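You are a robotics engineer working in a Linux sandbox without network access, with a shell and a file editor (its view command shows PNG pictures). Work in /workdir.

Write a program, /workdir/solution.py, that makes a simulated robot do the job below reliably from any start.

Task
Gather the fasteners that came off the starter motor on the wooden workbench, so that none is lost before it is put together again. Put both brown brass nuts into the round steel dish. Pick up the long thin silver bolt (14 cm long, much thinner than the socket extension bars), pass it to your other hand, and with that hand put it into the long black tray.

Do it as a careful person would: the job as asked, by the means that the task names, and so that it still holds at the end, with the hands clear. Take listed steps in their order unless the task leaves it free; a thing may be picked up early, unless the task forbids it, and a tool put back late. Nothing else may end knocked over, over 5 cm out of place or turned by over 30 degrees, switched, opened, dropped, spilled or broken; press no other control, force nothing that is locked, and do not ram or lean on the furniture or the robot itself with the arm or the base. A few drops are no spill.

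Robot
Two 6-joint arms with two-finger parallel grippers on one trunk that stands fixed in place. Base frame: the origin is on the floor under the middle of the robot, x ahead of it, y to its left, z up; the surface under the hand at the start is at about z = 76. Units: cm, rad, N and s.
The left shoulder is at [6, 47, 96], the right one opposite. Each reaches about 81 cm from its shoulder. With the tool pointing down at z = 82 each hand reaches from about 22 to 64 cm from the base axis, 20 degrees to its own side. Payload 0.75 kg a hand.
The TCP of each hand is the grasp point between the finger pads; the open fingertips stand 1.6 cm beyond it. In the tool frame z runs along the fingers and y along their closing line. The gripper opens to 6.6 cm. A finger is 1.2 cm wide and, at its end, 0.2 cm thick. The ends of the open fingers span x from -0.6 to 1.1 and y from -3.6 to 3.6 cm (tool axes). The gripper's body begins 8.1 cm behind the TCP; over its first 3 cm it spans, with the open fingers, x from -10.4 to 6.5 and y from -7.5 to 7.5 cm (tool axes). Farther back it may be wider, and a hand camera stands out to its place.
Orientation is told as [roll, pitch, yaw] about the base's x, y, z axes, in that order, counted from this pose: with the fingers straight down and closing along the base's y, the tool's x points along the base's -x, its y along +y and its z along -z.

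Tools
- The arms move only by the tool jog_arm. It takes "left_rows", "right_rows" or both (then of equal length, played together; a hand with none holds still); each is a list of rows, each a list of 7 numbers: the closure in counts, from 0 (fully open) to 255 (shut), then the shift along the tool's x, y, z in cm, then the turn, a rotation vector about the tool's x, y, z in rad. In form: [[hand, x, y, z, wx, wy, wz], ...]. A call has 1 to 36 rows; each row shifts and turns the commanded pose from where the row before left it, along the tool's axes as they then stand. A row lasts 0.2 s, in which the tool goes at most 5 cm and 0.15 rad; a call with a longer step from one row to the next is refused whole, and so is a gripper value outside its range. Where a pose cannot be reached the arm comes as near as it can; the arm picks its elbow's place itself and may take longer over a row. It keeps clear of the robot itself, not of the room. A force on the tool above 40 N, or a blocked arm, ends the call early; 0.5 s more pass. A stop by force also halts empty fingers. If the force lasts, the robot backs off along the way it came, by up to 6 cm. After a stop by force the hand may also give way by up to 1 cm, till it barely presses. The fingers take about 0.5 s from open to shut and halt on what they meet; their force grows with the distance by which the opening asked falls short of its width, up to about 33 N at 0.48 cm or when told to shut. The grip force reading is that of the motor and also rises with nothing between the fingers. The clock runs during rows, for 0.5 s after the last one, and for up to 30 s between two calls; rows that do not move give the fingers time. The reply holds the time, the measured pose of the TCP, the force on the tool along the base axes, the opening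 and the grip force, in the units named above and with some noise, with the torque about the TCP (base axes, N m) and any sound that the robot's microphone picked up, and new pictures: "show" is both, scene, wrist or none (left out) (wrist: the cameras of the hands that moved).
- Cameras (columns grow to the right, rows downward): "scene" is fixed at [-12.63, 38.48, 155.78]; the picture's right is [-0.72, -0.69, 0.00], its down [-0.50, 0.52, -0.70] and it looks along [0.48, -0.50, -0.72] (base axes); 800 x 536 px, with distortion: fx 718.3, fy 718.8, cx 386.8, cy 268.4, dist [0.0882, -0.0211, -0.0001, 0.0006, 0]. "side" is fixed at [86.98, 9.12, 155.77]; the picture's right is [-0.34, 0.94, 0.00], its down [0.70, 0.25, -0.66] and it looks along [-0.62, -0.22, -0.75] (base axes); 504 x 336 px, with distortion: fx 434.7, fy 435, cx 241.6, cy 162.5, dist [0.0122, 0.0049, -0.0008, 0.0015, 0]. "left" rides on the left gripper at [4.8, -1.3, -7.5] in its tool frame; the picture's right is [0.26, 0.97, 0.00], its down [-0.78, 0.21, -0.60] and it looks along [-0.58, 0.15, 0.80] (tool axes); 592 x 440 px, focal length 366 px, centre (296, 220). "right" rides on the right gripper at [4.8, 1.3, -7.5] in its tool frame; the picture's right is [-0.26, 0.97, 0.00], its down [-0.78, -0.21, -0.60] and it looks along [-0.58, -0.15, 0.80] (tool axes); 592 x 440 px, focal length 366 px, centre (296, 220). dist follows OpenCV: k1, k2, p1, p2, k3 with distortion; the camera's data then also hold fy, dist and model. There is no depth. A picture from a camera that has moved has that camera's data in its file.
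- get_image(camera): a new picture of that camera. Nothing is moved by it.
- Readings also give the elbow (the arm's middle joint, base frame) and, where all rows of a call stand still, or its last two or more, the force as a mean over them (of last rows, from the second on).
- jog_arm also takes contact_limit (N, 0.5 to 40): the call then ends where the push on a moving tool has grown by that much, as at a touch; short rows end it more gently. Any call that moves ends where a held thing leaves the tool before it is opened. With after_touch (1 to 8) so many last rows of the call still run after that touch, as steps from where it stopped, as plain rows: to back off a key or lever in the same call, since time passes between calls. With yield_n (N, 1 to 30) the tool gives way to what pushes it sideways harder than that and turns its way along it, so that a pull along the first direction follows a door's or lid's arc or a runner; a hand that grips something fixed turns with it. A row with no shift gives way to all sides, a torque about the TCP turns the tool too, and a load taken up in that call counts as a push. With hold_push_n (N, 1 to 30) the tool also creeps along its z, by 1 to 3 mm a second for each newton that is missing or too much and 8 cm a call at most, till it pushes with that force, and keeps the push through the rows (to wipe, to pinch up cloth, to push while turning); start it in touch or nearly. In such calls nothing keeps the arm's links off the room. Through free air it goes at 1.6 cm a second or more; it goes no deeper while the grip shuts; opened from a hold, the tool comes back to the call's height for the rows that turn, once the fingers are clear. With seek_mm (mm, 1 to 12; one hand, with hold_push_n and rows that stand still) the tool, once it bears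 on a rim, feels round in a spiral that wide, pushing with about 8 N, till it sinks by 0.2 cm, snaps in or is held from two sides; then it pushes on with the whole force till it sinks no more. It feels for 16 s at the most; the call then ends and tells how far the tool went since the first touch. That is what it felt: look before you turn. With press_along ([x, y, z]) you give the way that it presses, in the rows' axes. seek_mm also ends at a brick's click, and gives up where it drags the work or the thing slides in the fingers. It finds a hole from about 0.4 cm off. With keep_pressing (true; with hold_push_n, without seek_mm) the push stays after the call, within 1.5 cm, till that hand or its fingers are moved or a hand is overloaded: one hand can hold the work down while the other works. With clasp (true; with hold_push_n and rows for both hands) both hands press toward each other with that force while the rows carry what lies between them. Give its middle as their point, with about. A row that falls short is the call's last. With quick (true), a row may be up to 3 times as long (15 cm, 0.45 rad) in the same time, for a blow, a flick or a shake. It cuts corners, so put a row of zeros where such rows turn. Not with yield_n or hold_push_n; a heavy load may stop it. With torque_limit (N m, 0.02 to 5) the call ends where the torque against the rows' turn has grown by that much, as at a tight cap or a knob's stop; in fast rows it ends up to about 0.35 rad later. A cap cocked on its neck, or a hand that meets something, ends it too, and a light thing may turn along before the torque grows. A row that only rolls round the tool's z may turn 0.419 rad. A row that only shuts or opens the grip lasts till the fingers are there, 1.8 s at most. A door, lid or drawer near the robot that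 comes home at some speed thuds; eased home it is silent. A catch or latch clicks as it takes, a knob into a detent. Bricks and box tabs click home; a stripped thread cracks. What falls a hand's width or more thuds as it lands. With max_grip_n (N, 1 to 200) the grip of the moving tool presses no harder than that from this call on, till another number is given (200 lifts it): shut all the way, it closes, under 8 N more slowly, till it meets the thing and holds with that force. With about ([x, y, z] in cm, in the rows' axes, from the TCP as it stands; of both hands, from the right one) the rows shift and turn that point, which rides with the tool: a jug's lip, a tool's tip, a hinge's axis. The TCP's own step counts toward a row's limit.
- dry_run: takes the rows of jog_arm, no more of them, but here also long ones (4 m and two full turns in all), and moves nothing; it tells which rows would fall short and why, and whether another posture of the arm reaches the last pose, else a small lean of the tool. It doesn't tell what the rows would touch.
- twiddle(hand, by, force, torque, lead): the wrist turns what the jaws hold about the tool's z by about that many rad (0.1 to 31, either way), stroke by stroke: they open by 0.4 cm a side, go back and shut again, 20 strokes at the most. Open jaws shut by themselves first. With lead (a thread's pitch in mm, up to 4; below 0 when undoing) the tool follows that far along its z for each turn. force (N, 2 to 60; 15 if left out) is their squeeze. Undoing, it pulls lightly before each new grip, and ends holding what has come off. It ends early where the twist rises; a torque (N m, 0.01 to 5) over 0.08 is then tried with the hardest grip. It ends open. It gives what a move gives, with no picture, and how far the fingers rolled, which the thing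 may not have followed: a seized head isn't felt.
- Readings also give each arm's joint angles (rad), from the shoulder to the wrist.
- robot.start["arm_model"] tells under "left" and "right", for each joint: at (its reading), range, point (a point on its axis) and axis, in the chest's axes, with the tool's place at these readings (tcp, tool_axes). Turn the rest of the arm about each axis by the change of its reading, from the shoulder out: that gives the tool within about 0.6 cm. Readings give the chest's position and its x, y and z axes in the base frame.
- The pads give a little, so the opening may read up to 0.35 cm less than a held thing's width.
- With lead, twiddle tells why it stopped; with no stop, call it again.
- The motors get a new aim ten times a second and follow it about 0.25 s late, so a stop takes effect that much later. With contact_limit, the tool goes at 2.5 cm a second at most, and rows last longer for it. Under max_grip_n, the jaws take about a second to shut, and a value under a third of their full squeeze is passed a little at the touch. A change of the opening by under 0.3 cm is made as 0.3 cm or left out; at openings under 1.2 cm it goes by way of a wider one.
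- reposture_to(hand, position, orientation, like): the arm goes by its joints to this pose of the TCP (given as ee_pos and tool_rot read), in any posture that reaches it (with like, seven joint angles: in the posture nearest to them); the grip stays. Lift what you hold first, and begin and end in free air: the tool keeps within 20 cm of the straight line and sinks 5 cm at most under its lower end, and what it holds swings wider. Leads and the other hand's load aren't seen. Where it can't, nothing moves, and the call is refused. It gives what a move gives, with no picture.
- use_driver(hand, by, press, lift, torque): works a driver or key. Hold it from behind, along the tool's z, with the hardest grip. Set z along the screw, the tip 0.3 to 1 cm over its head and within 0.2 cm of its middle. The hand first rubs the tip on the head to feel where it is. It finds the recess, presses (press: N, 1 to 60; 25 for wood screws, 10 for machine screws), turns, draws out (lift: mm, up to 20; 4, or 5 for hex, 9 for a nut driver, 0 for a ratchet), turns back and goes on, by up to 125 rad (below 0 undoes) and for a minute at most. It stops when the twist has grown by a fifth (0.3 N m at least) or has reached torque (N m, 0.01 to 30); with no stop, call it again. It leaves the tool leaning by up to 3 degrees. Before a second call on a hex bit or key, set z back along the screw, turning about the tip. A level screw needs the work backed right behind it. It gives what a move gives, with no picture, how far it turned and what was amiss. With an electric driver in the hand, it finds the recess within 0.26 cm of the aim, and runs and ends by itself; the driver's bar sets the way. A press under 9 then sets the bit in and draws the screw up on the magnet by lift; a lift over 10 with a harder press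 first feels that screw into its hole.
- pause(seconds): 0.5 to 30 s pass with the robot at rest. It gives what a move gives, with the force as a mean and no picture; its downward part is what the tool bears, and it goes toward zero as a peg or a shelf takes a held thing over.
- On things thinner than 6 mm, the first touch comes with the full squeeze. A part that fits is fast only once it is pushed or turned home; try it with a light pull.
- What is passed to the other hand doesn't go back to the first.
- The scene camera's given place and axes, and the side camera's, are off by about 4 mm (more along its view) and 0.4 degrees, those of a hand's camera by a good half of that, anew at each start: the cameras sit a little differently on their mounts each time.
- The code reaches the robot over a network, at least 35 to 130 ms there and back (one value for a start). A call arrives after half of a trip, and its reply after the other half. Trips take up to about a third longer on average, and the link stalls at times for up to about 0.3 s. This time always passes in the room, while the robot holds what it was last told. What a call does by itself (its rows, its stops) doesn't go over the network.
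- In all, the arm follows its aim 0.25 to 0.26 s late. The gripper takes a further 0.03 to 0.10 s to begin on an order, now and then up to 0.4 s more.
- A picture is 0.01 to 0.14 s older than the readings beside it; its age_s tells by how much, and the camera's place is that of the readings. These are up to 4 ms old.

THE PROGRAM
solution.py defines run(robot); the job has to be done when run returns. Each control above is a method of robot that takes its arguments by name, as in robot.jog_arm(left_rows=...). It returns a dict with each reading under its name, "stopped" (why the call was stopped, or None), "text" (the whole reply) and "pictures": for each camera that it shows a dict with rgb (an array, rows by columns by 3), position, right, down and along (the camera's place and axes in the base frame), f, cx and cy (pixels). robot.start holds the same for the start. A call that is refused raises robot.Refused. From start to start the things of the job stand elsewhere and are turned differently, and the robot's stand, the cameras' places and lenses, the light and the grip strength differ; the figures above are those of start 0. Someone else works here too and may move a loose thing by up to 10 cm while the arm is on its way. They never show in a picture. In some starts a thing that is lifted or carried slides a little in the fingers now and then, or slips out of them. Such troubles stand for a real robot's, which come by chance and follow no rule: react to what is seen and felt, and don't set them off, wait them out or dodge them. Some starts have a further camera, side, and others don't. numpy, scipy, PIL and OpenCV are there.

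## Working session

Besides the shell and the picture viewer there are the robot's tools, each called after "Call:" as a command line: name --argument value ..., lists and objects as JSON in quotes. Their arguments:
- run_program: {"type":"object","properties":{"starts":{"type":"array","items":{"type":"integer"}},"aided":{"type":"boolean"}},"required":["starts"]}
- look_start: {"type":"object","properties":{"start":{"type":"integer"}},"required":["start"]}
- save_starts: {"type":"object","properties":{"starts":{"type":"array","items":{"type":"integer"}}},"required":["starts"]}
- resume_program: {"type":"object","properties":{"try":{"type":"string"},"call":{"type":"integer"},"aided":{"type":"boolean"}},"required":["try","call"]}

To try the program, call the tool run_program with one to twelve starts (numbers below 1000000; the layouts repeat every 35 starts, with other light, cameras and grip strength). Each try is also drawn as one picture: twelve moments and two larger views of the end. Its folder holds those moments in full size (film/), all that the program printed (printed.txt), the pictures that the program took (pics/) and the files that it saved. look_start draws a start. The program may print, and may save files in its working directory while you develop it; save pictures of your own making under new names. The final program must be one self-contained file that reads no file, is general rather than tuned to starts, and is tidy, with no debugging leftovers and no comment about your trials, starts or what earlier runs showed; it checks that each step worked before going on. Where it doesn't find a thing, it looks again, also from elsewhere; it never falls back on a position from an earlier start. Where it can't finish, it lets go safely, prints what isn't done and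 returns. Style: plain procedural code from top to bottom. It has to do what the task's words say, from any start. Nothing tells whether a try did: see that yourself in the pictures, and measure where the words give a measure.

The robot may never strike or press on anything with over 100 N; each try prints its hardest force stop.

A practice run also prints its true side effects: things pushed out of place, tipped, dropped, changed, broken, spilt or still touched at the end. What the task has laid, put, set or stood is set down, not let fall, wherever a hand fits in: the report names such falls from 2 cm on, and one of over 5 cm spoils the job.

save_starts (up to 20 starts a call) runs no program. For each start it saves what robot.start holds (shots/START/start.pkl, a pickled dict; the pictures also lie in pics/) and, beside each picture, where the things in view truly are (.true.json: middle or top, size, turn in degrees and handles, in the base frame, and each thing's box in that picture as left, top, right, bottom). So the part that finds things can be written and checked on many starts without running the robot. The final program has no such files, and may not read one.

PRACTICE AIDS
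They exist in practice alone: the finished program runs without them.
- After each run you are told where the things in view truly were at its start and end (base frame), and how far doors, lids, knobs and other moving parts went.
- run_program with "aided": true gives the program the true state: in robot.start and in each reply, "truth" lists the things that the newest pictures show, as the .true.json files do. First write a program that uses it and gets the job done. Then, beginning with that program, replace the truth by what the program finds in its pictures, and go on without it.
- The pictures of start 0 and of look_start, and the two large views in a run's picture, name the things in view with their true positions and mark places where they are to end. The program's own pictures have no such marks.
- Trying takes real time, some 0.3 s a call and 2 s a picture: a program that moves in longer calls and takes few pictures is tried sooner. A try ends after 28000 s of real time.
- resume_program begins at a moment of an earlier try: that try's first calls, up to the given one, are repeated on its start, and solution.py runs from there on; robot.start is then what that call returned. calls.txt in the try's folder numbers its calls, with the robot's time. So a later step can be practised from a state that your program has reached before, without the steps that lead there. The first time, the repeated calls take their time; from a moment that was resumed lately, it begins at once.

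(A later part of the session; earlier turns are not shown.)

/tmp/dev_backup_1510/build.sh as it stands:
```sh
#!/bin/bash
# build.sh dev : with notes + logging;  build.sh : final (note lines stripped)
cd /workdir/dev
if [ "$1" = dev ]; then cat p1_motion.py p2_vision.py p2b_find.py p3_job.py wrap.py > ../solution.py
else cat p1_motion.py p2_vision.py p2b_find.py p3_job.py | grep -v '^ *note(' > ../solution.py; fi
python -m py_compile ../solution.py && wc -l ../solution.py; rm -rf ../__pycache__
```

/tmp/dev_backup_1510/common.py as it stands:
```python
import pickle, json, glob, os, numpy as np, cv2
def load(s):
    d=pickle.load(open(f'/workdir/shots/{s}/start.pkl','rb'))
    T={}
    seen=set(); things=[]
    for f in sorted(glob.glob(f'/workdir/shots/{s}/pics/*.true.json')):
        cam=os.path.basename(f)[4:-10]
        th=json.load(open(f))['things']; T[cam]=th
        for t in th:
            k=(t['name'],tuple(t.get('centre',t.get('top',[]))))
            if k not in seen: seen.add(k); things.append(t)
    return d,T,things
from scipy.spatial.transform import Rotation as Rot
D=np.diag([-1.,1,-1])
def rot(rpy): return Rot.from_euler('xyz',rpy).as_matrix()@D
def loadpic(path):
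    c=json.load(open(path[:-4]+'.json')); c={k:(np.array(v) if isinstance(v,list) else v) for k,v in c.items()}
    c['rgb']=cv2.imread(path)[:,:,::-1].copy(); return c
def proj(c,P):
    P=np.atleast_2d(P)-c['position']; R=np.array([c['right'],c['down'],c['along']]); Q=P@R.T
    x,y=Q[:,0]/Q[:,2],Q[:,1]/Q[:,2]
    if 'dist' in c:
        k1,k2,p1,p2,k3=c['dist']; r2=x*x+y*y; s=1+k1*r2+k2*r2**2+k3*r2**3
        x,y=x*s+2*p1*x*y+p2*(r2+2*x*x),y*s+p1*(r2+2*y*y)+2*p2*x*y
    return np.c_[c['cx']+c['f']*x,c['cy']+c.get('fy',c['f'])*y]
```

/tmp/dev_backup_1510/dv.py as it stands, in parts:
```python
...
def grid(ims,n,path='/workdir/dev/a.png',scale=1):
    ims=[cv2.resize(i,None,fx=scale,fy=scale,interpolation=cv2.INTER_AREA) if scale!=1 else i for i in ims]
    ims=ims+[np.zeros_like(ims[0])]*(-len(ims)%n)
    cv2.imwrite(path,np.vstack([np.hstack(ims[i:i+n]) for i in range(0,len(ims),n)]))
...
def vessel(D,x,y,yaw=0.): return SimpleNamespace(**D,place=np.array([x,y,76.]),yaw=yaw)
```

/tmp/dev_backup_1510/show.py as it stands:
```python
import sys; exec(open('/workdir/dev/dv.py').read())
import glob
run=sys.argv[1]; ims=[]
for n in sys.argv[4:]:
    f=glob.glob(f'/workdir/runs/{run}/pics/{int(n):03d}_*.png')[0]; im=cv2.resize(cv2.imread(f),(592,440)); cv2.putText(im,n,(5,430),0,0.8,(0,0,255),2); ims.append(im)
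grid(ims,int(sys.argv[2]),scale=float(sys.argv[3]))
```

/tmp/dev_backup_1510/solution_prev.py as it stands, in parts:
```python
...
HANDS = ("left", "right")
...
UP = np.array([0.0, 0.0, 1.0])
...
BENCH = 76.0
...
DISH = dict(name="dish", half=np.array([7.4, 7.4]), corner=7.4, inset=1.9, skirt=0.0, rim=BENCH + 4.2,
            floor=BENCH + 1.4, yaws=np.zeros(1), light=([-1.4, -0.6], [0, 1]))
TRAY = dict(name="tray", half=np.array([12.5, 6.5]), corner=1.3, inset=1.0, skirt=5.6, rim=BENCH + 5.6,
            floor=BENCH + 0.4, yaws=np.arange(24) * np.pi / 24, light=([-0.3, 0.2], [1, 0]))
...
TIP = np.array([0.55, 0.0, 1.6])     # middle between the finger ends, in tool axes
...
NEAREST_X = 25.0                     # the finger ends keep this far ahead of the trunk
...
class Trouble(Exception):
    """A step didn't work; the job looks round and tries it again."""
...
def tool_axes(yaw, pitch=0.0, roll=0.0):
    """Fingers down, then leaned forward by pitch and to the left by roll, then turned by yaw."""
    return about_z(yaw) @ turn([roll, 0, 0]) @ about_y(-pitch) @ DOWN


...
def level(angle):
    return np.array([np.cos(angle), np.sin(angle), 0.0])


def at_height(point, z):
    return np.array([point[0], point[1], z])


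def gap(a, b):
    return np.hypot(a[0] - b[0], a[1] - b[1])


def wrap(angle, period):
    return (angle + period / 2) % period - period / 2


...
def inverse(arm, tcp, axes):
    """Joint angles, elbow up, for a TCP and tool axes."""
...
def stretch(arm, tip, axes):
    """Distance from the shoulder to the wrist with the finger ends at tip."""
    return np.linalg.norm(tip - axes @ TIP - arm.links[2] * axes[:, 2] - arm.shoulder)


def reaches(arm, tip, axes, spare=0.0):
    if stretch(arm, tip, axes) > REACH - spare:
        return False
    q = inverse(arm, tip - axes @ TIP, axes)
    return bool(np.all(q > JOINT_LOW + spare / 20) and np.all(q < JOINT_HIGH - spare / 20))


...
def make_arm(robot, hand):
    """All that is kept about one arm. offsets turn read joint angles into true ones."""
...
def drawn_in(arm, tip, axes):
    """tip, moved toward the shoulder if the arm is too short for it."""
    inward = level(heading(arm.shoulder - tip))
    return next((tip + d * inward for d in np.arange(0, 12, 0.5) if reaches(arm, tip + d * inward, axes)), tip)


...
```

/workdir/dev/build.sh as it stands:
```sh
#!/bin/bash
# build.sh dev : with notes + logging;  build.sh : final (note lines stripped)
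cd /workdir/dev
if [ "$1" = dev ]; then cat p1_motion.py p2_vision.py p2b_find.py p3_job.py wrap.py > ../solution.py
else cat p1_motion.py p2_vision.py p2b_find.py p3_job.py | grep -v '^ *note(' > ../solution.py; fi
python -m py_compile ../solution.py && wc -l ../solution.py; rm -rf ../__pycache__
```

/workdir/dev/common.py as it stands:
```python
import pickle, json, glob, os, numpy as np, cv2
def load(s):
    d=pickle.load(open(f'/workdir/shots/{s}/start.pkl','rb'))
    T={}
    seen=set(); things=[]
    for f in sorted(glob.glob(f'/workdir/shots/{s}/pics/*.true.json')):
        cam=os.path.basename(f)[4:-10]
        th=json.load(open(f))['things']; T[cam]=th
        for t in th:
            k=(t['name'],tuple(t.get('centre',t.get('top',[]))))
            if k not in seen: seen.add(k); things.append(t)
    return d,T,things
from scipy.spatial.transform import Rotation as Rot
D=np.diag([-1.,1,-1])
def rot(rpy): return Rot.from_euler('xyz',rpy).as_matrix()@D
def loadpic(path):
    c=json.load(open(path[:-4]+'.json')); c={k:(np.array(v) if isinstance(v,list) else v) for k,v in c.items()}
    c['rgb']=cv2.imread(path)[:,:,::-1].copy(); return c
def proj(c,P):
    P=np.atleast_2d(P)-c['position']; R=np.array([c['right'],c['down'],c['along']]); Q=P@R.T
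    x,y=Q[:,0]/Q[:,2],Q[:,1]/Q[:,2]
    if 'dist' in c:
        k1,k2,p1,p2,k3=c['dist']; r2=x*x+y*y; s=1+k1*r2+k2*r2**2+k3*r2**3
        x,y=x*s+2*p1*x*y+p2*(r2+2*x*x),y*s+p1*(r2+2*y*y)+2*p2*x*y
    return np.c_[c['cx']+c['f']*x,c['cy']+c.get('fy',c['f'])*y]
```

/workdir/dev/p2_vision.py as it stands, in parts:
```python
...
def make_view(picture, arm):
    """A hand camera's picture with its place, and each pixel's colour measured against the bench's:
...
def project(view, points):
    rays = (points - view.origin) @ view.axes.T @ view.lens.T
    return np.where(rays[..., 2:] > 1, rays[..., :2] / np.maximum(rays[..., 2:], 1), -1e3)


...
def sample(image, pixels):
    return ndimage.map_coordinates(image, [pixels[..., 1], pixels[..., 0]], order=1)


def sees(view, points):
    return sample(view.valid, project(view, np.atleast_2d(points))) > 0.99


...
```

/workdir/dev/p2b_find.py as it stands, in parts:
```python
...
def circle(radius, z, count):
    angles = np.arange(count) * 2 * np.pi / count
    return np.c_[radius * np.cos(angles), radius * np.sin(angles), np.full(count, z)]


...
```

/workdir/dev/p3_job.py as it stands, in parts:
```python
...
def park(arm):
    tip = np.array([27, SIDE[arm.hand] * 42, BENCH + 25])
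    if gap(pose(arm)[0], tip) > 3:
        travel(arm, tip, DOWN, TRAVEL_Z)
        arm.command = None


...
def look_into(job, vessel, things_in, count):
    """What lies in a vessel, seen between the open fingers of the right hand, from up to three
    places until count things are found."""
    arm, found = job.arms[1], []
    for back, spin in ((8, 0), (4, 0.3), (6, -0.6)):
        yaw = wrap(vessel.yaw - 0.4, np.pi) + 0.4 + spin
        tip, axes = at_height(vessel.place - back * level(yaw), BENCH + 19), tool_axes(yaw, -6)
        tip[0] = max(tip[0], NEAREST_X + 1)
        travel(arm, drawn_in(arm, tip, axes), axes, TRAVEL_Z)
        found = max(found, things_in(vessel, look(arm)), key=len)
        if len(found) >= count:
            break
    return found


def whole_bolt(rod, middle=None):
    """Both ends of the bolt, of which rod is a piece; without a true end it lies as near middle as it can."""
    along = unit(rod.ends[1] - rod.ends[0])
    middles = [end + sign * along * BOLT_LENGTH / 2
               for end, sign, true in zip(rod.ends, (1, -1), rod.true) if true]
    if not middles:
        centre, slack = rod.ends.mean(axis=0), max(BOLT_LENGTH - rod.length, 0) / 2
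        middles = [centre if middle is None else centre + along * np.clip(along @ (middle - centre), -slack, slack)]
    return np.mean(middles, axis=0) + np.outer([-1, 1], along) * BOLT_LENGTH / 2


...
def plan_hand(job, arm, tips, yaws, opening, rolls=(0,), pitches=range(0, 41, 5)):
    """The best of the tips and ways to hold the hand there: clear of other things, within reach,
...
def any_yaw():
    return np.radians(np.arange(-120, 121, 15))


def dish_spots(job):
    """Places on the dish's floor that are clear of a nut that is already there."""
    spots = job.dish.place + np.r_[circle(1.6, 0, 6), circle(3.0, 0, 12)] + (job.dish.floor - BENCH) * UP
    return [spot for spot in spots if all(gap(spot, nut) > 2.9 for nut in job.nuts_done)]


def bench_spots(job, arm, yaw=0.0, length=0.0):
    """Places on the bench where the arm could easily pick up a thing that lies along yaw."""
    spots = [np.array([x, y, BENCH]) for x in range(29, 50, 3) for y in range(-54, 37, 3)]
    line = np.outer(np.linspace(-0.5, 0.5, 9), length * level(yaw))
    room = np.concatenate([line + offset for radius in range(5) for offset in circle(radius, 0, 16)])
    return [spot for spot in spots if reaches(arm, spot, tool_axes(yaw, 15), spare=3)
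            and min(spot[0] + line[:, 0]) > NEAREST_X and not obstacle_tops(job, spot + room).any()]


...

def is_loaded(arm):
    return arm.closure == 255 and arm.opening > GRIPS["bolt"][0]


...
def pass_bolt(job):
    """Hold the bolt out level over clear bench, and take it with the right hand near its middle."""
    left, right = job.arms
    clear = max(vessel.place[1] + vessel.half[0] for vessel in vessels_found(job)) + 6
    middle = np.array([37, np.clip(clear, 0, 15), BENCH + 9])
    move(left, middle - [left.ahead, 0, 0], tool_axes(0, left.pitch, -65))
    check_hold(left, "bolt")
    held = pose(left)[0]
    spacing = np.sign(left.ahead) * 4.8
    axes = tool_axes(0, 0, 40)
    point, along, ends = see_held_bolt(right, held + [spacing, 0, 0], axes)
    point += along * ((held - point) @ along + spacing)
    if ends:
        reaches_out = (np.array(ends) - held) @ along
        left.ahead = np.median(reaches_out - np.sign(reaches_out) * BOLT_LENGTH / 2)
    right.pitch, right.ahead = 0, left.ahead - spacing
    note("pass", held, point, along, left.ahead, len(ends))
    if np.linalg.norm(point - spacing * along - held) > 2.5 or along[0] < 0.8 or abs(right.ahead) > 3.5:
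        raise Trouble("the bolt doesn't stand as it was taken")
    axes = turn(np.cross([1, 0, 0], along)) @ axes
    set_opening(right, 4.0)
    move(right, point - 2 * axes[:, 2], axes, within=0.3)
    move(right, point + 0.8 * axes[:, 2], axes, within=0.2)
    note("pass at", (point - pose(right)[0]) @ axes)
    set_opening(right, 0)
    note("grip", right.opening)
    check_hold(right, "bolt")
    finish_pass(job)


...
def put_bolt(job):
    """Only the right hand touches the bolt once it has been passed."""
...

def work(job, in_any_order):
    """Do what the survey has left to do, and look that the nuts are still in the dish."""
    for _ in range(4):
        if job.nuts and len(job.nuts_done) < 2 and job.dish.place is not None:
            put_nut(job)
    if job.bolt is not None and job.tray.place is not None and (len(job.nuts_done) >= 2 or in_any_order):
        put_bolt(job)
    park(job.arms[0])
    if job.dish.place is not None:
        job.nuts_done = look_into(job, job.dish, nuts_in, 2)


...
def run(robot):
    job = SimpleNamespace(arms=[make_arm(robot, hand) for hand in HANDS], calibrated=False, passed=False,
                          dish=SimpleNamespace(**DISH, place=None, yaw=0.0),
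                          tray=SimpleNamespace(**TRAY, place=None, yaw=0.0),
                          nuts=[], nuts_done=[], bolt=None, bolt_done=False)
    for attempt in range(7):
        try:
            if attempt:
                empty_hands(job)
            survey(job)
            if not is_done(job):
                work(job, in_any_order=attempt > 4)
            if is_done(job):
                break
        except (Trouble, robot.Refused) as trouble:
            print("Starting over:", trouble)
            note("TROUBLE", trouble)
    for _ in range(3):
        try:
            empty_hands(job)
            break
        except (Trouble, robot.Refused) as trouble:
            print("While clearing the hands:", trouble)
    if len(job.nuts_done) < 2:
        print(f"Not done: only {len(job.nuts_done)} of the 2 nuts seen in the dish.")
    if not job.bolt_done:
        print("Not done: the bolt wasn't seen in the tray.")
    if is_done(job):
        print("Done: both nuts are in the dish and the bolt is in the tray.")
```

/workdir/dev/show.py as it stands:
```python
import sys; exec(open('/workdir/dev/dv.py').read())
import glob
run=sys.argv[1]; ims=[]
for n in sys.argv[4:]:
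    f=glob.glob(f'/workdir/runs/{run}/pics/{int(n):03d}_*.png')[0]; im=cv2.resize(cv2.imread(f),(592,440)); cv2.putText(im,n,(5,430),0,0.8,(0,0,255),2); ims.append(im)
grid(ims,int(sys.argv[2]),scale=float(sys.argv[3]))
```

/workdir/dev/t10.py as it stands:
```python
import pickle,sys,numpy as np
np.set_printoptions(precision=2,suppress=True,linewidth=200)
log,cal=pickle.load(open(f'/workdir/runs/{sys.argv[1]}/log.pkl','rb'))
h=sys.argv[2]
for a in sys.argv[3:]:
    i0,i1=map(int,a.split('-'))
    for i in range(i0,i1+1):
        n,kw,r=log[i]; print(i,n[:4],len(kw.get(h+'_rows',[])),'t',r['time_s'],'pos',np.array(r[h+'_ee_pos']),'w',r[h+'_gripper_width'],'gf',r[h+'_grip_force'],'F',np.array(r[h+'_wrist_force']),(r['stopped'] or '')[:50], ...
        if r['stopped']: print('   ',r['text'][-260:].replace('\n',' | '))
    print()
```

View /workdir/runs/019_start268/film.png

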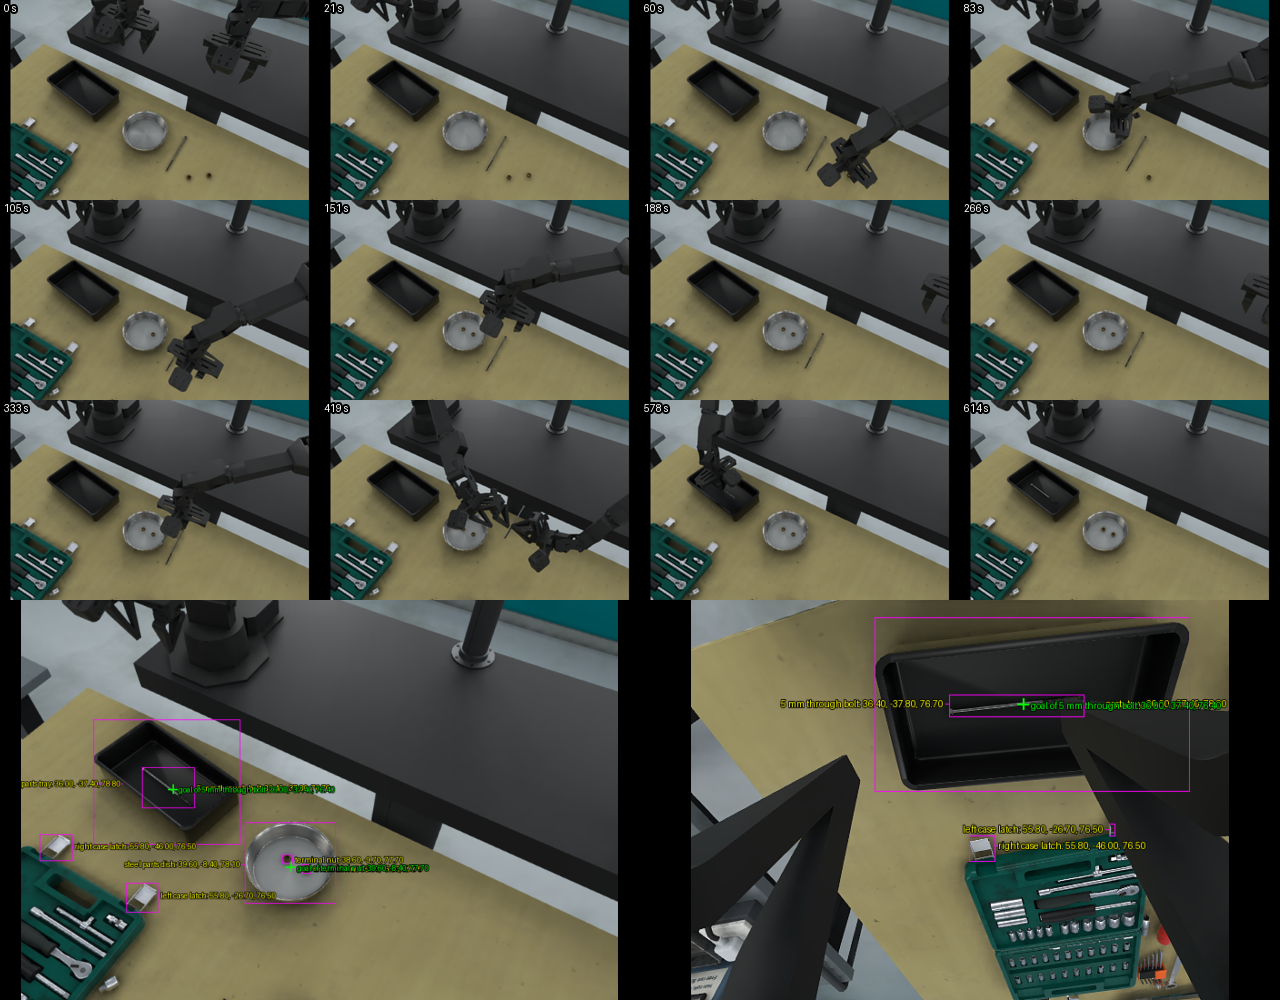

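```bash
cd /workdir; python dev/show.py 019_start268 3 0.7 153 214 333 342 347 427; python dev/t10.py 019_start268 left 238-241 | cut -c1-150 | grep -v oints
```

```text
238 jog_ 1 t 327.7 pos [36.14  3.52 77.68] w 1.92 gf 0.0 F [-5.4  7.4  8.7]  []
239 jog_ 4 t 329.3 pos [36.17  3.44 77.68] w 0.34 gf 23.9 F [-7.1 10.8  6.3]  []
240 repo 0 t 330.1 pos [36.17  3.44 77.68] w 0.34 gf 23.5 F [-0.4  0.6  8.5]  []
241 jog_ 5 t 332.2 pos [36.18  3.14 85.62] w 0.0 gf 17.5 F [-1.6 -0.3  0.5] stopped in row 5 (left hand): the held thing left  []
```

View /workdir/dev/a.png

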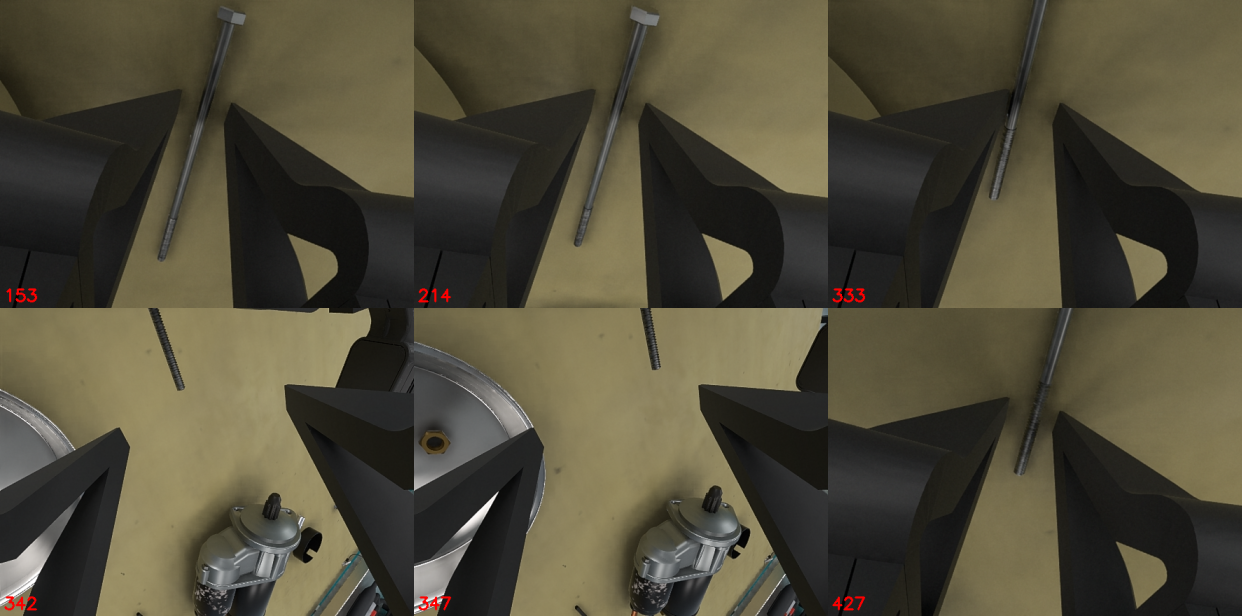

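```bash
cd /workdir; cat > solution.py <<'E'
import pickle
import numpy as np
def run(robot):
    out = []
    def go(rows, **kw):
        r = robot.jog_arm(left_rows=rows, **kw); out.append(r)
        print(r["time_s"], r["left_ee_pos"], r["left_gripper_width"], r["left_grip_force"], (r["stopped"] or "")[:60])
    go([[255, 0, 0, 0, 0, 0, 0]] * 5, show="wrist")
    for i in range(6):
        go([[255, 0, 0, -0.4, 0, 0, 0]] * 4, show="both")
    pickle.dump(out, open("peek.pkl", "wb"))
E
```

```text
(no output)
```

Call:
resume_program --try "019_start268" --call 130

```text
start 268: the program ran to its end; ended at 184 s after 7 calls; force stops 0; side effects: none; picture: runs/020_start268/film.png
truly, at the start (base frame, cm): terminal nut middle [41.4, 16.2, 76.3], turned 153.0 degrees; steel parts dish middle [39.6, -8.4, 78.1], turned 37.0 degrees; terminal nut middle [45.2, 11.1, 76.3], turned 57.0 degrees; 5 mm through bolt middle [40.0, 4.0, 76.3], turned -90.0 degrees; black tray top [36.1, -37.4, 76.4], turned -99.0 degrees; parts tray middle [36.1, -37.4, 78.8], turned -99.0 degrees; pinion middle [58.2, 13.9, 81.4], turned to 0.0 degrees (shut 0.0, open 360.0); left case latch middle [55.8, -26.7, 76.5], turned to 0.0 degrees (shut -90.0, open 0.0); swivel adapter middle [62.0, -25.6, 78.0], turned -180.0 degrees; swivel block middle [62.0, -26.5, 78.0], turned to -0.0 degrees (shut -40.0, open 40.0); swivel adapter's drive middle [62.0, -27.5, 78.0], turned to 0.0 degrees (shut -40.0, open 40.0)
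truly, at the end (base frame, cm): terminal nut middle [38.6, -5.8, 77.7], turned 120.0 degrees; steel parts dish middle [39.6, -8.4, 78.1], turned 37.0 degrees; terminal nut middle [38.6, -9.7, 77.7], turned -1.0 degrees; 5 mm through bolt middle [39.5, 3.0, 76.3], turned -82.0 degrees; black tray top [36.1, -37.4, 76.4], turned -99.0 degrees; pinion middle [58.2, 13.9, 81.4], turned to 0.0 degrees (shut 0.0, open 360.0); parts tray middle [36.1, -37.4, 78.8], turned -99.0 degrees; starter motor middle [67.7, 7.6, 79.6], turned -117.0 degrees; black hex key middle [68.9, -4.3, 76.2], turned 2.0 degrees; small hex key middle [72.5, -5.6, 76.6], turned -134.0 degrees; left case latch middle [55.8, -26.7, 76.5], turned to 0.0 degrees (shut -90.0, open 0.0); right case latch middle [55.8, -46.0, 76.5], turned to 0.0 degrees (shut -90.0, open 0.0); swivel adapter middle [62.0, -25.6, 78.0], turned -180.0 degrees; swivel block middle [62.0, -26.5, 78.0], turned to -0.0 degrees (shut -40.0, open 40.0); swivel adapter's drive middle [62.0, -27.5, 78.0], turned to 0.0 degrees (shut -40.0, open 40.0); drive adapter middle [69.7, -21.5, 76.9], turned -112.0 degrees
truly, parts that move: pinion turns from 0 (shut) to 360 (open) degrees: 0 at the start, 0 to 0 on the way, 0 at the end; left case latch turns from -90 (shut) to 0 (open) degrees: 0 at the start, 0 to 0 on the way, 0 at the end; swivel block turns from -40 (shut) to 40 (open) degrees: -0 at the start, -0 to -0 on the way, -0 at the end; swivel adapter's drive turns from -40 (shut) to 40 (open) degrees: 0 at the start, 0 to 0 on the way, 0 at the end; right case latch turns from -90 (shut) to 0 (open) degrees: 0 at the start, 0 to 0 on the way, 0 at the end; tee bar head slides from -49 (shut) to 49 (open) mm: -0 at the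 start, -0 to -0 on the way, -0 at the end
174.8 [37.17, 4.69, 77.73] 0.31 24.0 
176.3 [36.84, 5.13, 77.77] 0.34 24.1 
177.7 [36.52, 5.56, 77.98] 0.34 24.2 
179.1 [36.72, 5.45, 79.63] 0.34 23.9 
181.1 [36.93, 5.36, 81.31] 0.0 17.8 stopped in row 4 (left hand): the held thing left the tool; 
182.5 [36.72, 5.61, 81.68] 0.0 17.2 
183.9 [36.85, 5.61, 82.77] 0.0 18.0
```

```bash
cd /workdir; ls runs/020_start268/pics | grep png | tr '\n' ' '; python - <<'E'
exec(open('/workdir/dev/dv.py').read())
o=pickle.load(open('/workdir/runs/020_start268/peek.pkl','rb'))
ims=[cv2.resize(r['pictures']['left']['rgb'][:300,150:450,::-1],(300,300)) for r in o[:5]]
for r in o[1:6]:
    p=r['pictures']['scene']; v=SimpleNamespace(origin=np.array(p['position']),axes=np.array([p['right'],p['down'],p['along']]),lens=np.array([[p['f'],0,p['cx']],[0,p['f'],p['cy']],[0,0,1]]))
    u=project(v,np.array([40,4,78.])).astype(int); ims.append(cv2.resize(p['rgb'][u[1]-60:u[1]+60,u[0]-60:u[0]+60,::-1],(300,300)))
grid(ims,5,scale=0.85)
E
```

```text
158_left.png 159_left.png 159_scene.png 160_left.png 160_scene.png 161_left.png 161_scene.png 162_left.png 162_scene.png 163_left.png 163_scene.png 164_left.png 164_scene.png 
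```

View /workdir/dev/a.png

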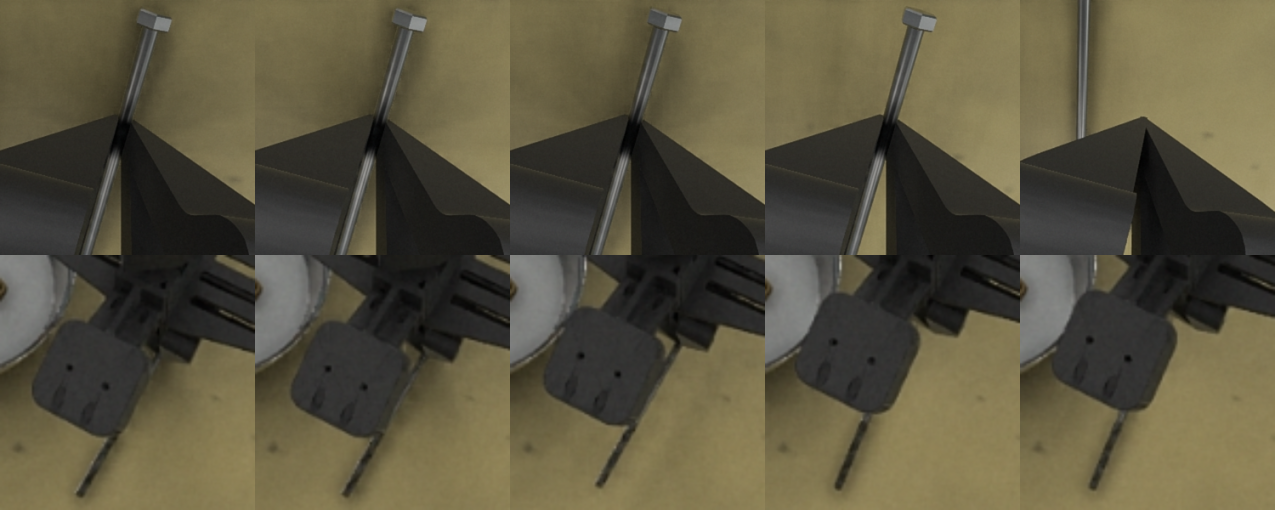

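```bash
cd /workdir; dev/build.sh dev; cat > dev/t11.py <<'E'
exec(open('/workdir/dev/dv.py').read())
d,_,_=load(0); rb=SimpleNamespace(start=d); L,R=[make_arm(rb,h) for h in HANDS]
print(L.shoulder,L.links)
for pitch in (0,10,20,25,30,40):
    for ahead in (5.5,4,-4,-5.5):
        row=[]
        for x in (37,40,43):
            s=''
            for y in (0,5,10,15):
                ax=tool_axes(0,pitch,-65); tip=np.array([x-ahead,y,85.]); 
                axr=tool_axes(0,0,40); p=tip+[np.sign(ahead)*4.8,0,0]
                s+=('L' if reaches(L,tip,ax) else '.')+('R' if reaches(R,p+0.8*axr[:,2],axr) else '.')+' '
            row.append(s)
        ax=tool_axes(0,pitch,-65); tip=np.array([37-ahead,0,85.])
        print(pitch,ahead,'| '.join(row),inverse(L,tip-ax@TIP,ax),round(stretch(L,tip,ax),1))
E
python dev/t11.py
```

```text
1173 ../solution.py
[ 6.02 47.01 95.99] [30.59 30.01 19.97]
0 5.5 LR LR LR LR | LR LR LR L. | LR LR LR L.  [-0.81  0.74  1.79 -2.01  0.76  0.96] 37.9
0 4 LR LR LR LR | LR LR LR L. | LR LR LR L.  [-0.78  0.76  1.75 -1.96  0.77  0.92] 38.9
0 -4 LR LR LR LR | LR LR LR L. | LR LR LR L.  [-0.66  0.89  1.47 -1.7   0.81  0.69] 44.9
0 -5.5 LR LR LR LR | LR LR LR L. | LR LR LR L.  [-0.64  0.91  1.41 -1.66  0.82  0.64] 46.1
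10 5.5 LR LR LR LR | LR LR LR L. | LR LR LR L.  [-0.89  0.7   1.89 -2.4   0.68  1.25] 35.6
10 4 LR LR LR LR | LR LR LR L. | LR LR LR L.  [-0.86  0.71  1.85 -2.34  0.67  1.2 ] 36.5
10 -4 LR LR LR LR | LR LR LR L. | LR LR LR L.  [-0.72  0.83  1.6  -2.02  0.67  0.95] 42.2
10 -5.5 LR LR LR LR | LR LR LR L. | LR LR LR L.  [-0.69  0.85  1.55 -1.96  0.67  0.9 ] 43.3
20 5.5 LR LR LR LR | LR LR LR L. | LR LR LR L.  [-0.99  0.68  1.95 -2.84  0.66  1.57] 34.1
20 4 LR LR LR LR | LR LR LR L. | LR LR LR L.  [-0.96  0.7   1.91 -2.78  0.65  1.53] 34.9
20 -4 LR LR LR LR | LR LR LR L. | LR LR LR L.  [-0.79  0.79  1.7  -2.45  0.59  1.29] 40.1
20 -5.5 LR LR LR LR | LR LR LR L. | LR LR LR L.  [-0.77  0.81  1.65 -2.39  0.58  1.24] 41.1
25 5.5 .R .R LR LR | .R LR LR L. | LR LR LR L.  [-1.05  0.68  1.96 -3.07  0.68  1.73] 33.7
25 4 .R .R LR LR | LR LR LR L. | LR LR LR L.  [-1.01  0.7   1.93 -3.01  0.67  1.7 ] 34.5
25 -4 LR LR LR LR | LR LR LR L. | LR LR LR L.  [-0.83  0.78  1.73 -2.69  0.58  1.49] 39.3
25 -5.5 LR LR LR LR | LR LR LR L. | LR LR LR L.  [-0.81  0.8   1.68 -2.63  0.57  1.44] 40.4
30 5.5 .R .R .R LR | .R .R .R L. | .R .R LR L.  [-1.1   0.69  1.97  3.    0.71  1.87] 33.6
30 4 .R .R .R LR | .R .R LR L. | .R LR LR L.  [-1.06  0.7   1.94  3.06  0.7   1.84] 34.3
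30 -4 .R LR LR LR | LR LR LR L. | LR LR LR L.  [-0.88  0.78  1.75 -2.94  0.6   1.67] 38.8
30 -5.5 LR LR LR LR | LR LR LR L. | LR LR LR L.  [-0.85  0.8   1.71 -2.88  0.58  1.63] 39.8
40 5.5 LR LR LR .R | LR LR .R .. | LR .R .R ..  [-1.21  0.73  1.94  2.63  0.81  2.1 ] 34.1
40 4 LR LR .R .R | LR LR .R .. | LR .R .R ..  [-1.17  0.73  1.92  2.68  0.79  2.08] 34.7
40 -4 .R .R .R .R | .R .R .R L. | .R .R .R L.  [-0.97  0.8   1.76  2.91  0.67  1.99] 38.5
40 -5.5 .R .R .R .R | .R .R .R L. | .R .R LR L.  [-0.94  0.82  1.73  2.96  0.65  1.97] 39.4
```

```bash
cd /workdir/dev; python - <<'E'
def sub(f,a,b):
    s=open(f).read(); assert s.count(a)==1,(f,a,s.count(a)); open(f,'w').write(s.replace(a,b))
sub('p3_job.py','''    left, right = job.arms
    clear = max(''','''    left, right = job.arms
    if left.pitch > 20:
        raise Trouble("the hand leans too far to pass the bolt; it has to be taken from nearer")
    clear = max(''')
sub('p3_job.py','min(spot[0] + line[:, 0]) > NEAREST_X and not','min(spot[0] + line[:, 0]) > NEAREST_X + 3 and not')
sub('p3_job.py','for attempt in range(7):','for attempt in range(ATTEMPTS):')
sub('p3_job.py','work(job, in_any_order=attempt > 4)','work(job, nuts_given_up=attempt >= ATTEMPTS - 3)')
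sub('p3_job.py','def work(job, in_any_order):','def work(job, nuts_given_up):')
sub('p3_job.py','>= 2 or in_any_order):','>= 2 or nuts_given_up):')
sub('p3_job.py','''def is_loaded(arm):''','''ATTEMPTS = 12


def is_loaded(arm):''')
sub('p3_job.py','''        middles = [centre if middle is None else centre + along * np.clip(along @ (middle - centre), -slack, slack)]
''','''        shift = 0 if middle is None else np.clip(along @ (middle - centre), -slack, slack)
        middles = [centre + shift * along]
''')
sub('p3_job.py','''    """Both ends of the bolt, of which rod is a piece; without a true end it lies as near middle as it can."""
''','''    """Both ends of the bolt, of which rod is a piece. Where that has no true end, the bolt is taken
    to lie as near middle as it can."""
''')
E
sed -n '/^def work/,$p' p3_job.py; cd ..
```

```text
def work(job, nuts_given_up):
    """Do what the survey has left to do, and look that the nuts are still in the dish."""
    for _ in range(4):
        if job.nuts and len(job.nuts_done) < 2 and job.dish.place is not None:
            put_nut(job)
    if job.bolt is not None and job.tray.place is not None and (len(job.nuts_done) >= 2 or nuts_given_up):
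        put_bolt(job)
    park(job.arms[0])
    if job.dish.place is not None:
        job.nuts_done = look_into(job, job.dish, nuts_in, 2)


def is_done(job):
    return len(job.nuts_done) >= 2 and job.bolt_done


def run(robot):
    job = SimpleNamespace(arms=[make_arm(robot, hand) for hand in HANDS], calibrated=False, passed=False,
                          dish=SimpleNamespace(**DISH, place=None, yaw=0.0),
                          tray=SimpleNamespace(**TRAY, place=None, yaw=0.0),
                          nuts=[], nuts_done=[], bolt=None, bolt_done=False)
    for attempt in range(ATTEMPTS):
        try:
            if attempt:
                empty_hands(job)
            survey(job)
            if not is_done(job):
                work(job, nuts_given_up=attempt >= ATTEMPTS - 3)
            if is_done(job):
                break
        except (Trouble, robot.Refused) as trouble:
            print("Starting over:", trouble)
            note("TROUBLE", trouble)
    for _ in range(3):
        try:
            empty_hands(job)
            break
        except (Trouble, robot.Refused) as trouble:
            print("While clearing the hands:", trouble)
    if len(job.nuts_done) < 2:
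        print(f"Not done: only {len(job.nuts_done)} of the 2 nuts seen in the dish.")
    if not job.bolt_done:
        print("Not done: the bolt wasn't seen in the tray.")
    if is_done(job):
        print("Done: both nuts are in the dish and the bolt is in the tray.")
```

```bash
cd /workdir; cat > dev/t12.py <<'E'
exec(open('/workdir/dev/dv.py').read())
d,_,_=load(0); rb=SimpleNamespace(start=d); A={h:make_arm(rb,h) for h in HANDS}
def cover(arm,vessel,pts):
    out=[]
    for back, spin in ((8, 0), (4, 0.3), (6, -0.6)):
        yaw = wrap(vessel.yaw - 0.4, np.pi) + 0.4 + spin
        tip, axes = at_height(vessel.place - back * level(yaw), BENCH + 19), tool_axes(yaw, -6)
        tip[0] = max(tip[0], NEAREST_X + 1); tip=drawn_in(arm,tip,axes)
        if not reaches(arm,tip,axes,-0.6): out.append(-1); continue
        arm.joints=inverse(arm,tip-axes@TIP,axes); v=make_view(d['pictures'][arm.hand],arm)
        out.append(int(9.99*sees(v,pts).mean()))
    return ''.join('x' if o<0 else str(o) for o in out)
for h in HANDS:
  print(h)
  for x in (27,35,43,50,56):
    row=[]
    for y in (-30,-20,-10,-3,3,8,13):
        D=vessel(DISH,x,y); pts=D.place+np.r_[circle(2,1.7,12),circle(4,1.7,12)]
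        row.append(cover(A[h],D,pts))
    print(x,*row)
print('tray')
for x,y in ((30,-55),(50,-55),(34,-12),(44,-2),(50,-20),(30,-30)):
    row=[]
    for yaw in np.arange(6)*np.pi/6:
        T=vessel(TRAY,x,y,yaw); pts=T.place+np.outer(np.linspace(-7,7,15),level(yaw))+0.7*UP
        row.append(cover(A['right'],T,pts))
    print(x,y,*row)
E
python dev/t12.py
```

```text
left
27 xxx xxx 887 999 999 999 999
35 xxx xxx 659 999 999 999 999
43 xxx xxx 3x9 979 999 999 999
50 xxx xxx xxx 719 969 999 999
56 xxx xxx xxx xxx 819 969 999
right
27 999 999 999 999 999 999 646
35 999 999 999 999 999 987 34x
43 999 999 999 999 986 664 xxx
50 999 999 999 995 783 xxx xxx
56 999 999 996 892 xxx xxx xxx
tray
30 -55 999 999 999 999 999 999
50 -55 999 999 999 999 999 999
34 -12 999 999 999 999 999 999
44 -2 999 999 999 999 987 997
50 -20 999 999 999 999 999 999
30 -30 999 999 999 999 999 999
```

```bash
cd /workdir/dev; python - <<'E'
def sub(f,a,b):
    s=open(f).read(); assert s.count(a)==1,(f,a,s.count(a)); open(f,'w').write(s.replace(a,b))
sub('p3_job.py','''    """What lies in a vessel, seen between the open fingers of the right hand, from up to three
    places until count things are found."""
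    arm, found = job.arms[1], []
''','''    """What lies in a vessel, seen between the open fingers of the nearer hand, from up to three
    places until count things are found."""
    arm, other = sorted(job.arms, key=lambda arm: gap(arm.shoulder, vessel.place))
    park(other)
    found = []
''')
sub('p3_job.py','''        put_bolt(job)
    park(job.arms[0])
''','''        put_bolt(job)
''')
E
./build.sh dev; cat > t13.py <<'E'
exec(open('/workdir/dev/dv.py').read())
d,_,_=load(0); rb=SimpleNamespace(start=d); A=[make_arm(rb,h) for h in HANDS]
print('dish: best place cost (left/right)')
for x in (27,35,43,50,54,57):
    row=[]
    for y in (-30,-20,-10,-3,0,3,8,13):
        job=SimpleNamespace(arms=A,dish=vessel(DISH,x,y),tray=SimpleNamespace(place=None),nuts=[],nuts_done=[],bolt=None,clutter=np.zeros((90,224),bool))
        row.append('/'.join('%4.1f'%min(plan_hand(job,a,dish_spots(job),any_yaw(),2.6).cost,99) for a in A))
    print(x,*row,sep='  ')
E
python t13.py
```

```text
1181 ../solution.py
dish: best place cost (left/right)
27  99.0/ 0.0  11.7/ 0.0   1.1/ 0.0   0.0/ 0.0   0.0/ 0.0   0.0/ 0.0   0.0/ 0.5   0.0/ 2.4
35  99.0/ 0.0  44.7/ 0.0   2.6/ 0.0   0.2/ 0.0   0.0/ 0.0   0.0/ 0.2   0.0/ 1.6   0.0/ 5.0
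43  99.0/ 0.0  99.0/ 0.0   6.7/ 0.0   1.5/ 0.1   0.7/ 0.7   0.2/ 1.5   0.0/ 4.7   0.0/11.9
50  99.0/ 0.0  99.0/ 0.0  19.0/ 0.2   4.9/ 1.6   3.1/ 3.0   1.6/ 4.9   0.5/11.8   0.0/99.0
54  99.0/ 0.0  99.0/ 0.0  99.0/ 1.0   9.1/ 3.6   5.5/ 5.5   3.7/ 9.1   1.3/44.7   0.4/99.0
57  99.0/ 0.0  99.0/ 0.2  99.0/ 2.1  14.0/ 5.8   9.3/ 9.3   5.8/14.0   2.6/99.0   1.1/99.0
```

```bash
cd /workdir; dev/build.sh; grep -n -i -E "note\(|open\(|pickle|truth|trial|start [0-9]|debug|TODO|earlier" solution.py; awk 'length>116 {print FNR": "length}' solution.py; python - <<'E'
import ast,collections
src=open('/workdir/solution.py').read(); t=ast.parse(src)
loads=collections.Counter(n.id for n in ast.walk(t) if isinstance(n,ast.Name) and isinstance(n.ctx,ast.Load))
top=[n.name for n in t.body if isinstance(n,(ast.FunctionDef,ast.ClassDef))]+[x.id for n in t.body if isinstance(n,ast.Assign) for tg in n.targets for x in ast.walk(tg) if isinstance(x,ast.Name)]+[a.asname or a.name for n in t.body if isinstance(n,(ast.Import,ast.ImportFrom)) for a in n.names]
print('unused top-level:',[n for n in top if not loads[n]])
for f in t.body:
    if isinstance(f,ast.FunctionDef):
        st={n.id for n in ast.walk(f) if isinstance(n,ast.Name) and isinstance(n.ctx,ast.Store)}|{a.arg for a in f.args.args}
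        ld={n.id for n in ast.walk(f) if isinstance(n,ast.Name) and isinstance(n.ctx,ast.Load)}
        if st-ld-{'_'}: print(f.name,st-ld-{'_'})
attrs=collections.Counter(n.attr for n in ast.walk(t) if isinstance(n,ast.Attribute) and isinstance(n.ctx,ast.Load))
kw={k.arg for n in ast.walk(t) if isinstance(n,ast.Call) and getattr(n.func,'id','') in('SimpleNamespace','dict') for k in n.keywords if k.arg}
print('unused fields:',[k for k in kw if not attrs[k]])
E
md5sum solution.py
```

```text
1131 ../solution.py
389:            trials = [best + sign * move_by for move_by in np.diag(sizes) if move_by.any()
391:            values = [score(trial, level_index) for trial in trials]
394:            best, value = trials[int(np.argmax(values))], max(values)
unused top-level: ['run']
unused fields: []
70dd2e66cb972c2bde6a0d02c7db2b4c  solution.py
```

```bash
cd /workdir/dev; python - <<'E'
s=open('p2_vision.py').read()
a='''            trials = [best + sign * move_by for move_by in np.diag(sizes) if move_by.any()
                      for sign in (1, -1)]
            values = [score(trial, level_index) for trial in trials]
            if max(values) <= value:
                break
            best, value = trials[int(np.argmax(values))], max(values)
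'''
b='''            neighbours = [best + sign * step for step in np.diag(sizes) if step.any() for sign in (1, -1)]
            values = [score(neighbour, stage) for neighbour in neighbours]
            if max(values) <= value:
                break
            best, value = neighbours[int(np.argmax(values))], max(values)
'''
assert s.count(a)==1; s=s.replace(a,b).replace('level_index','stage'); open('p2_vision.py','w').write(s)
E
./build.sh; md5sum ../solution.py; cp ../solution.py final_A.py; python -c "
import random; random.seed(5); s=random.sample(range(1000,999999),12); print(s,[x%35 for x in s])"
```

```text
1130 ../solution.py
6abe4b88acc69a5083c2a16228ac61e7  ../solution.py
[654159, 268853, 778820, 376951, 834820, 724985, 989230, 883388, 776839, 684704, 968127, 556787] [9, 18, 0, 1, 0, 30, 25, 23, 14, 34, 27, 7]
```

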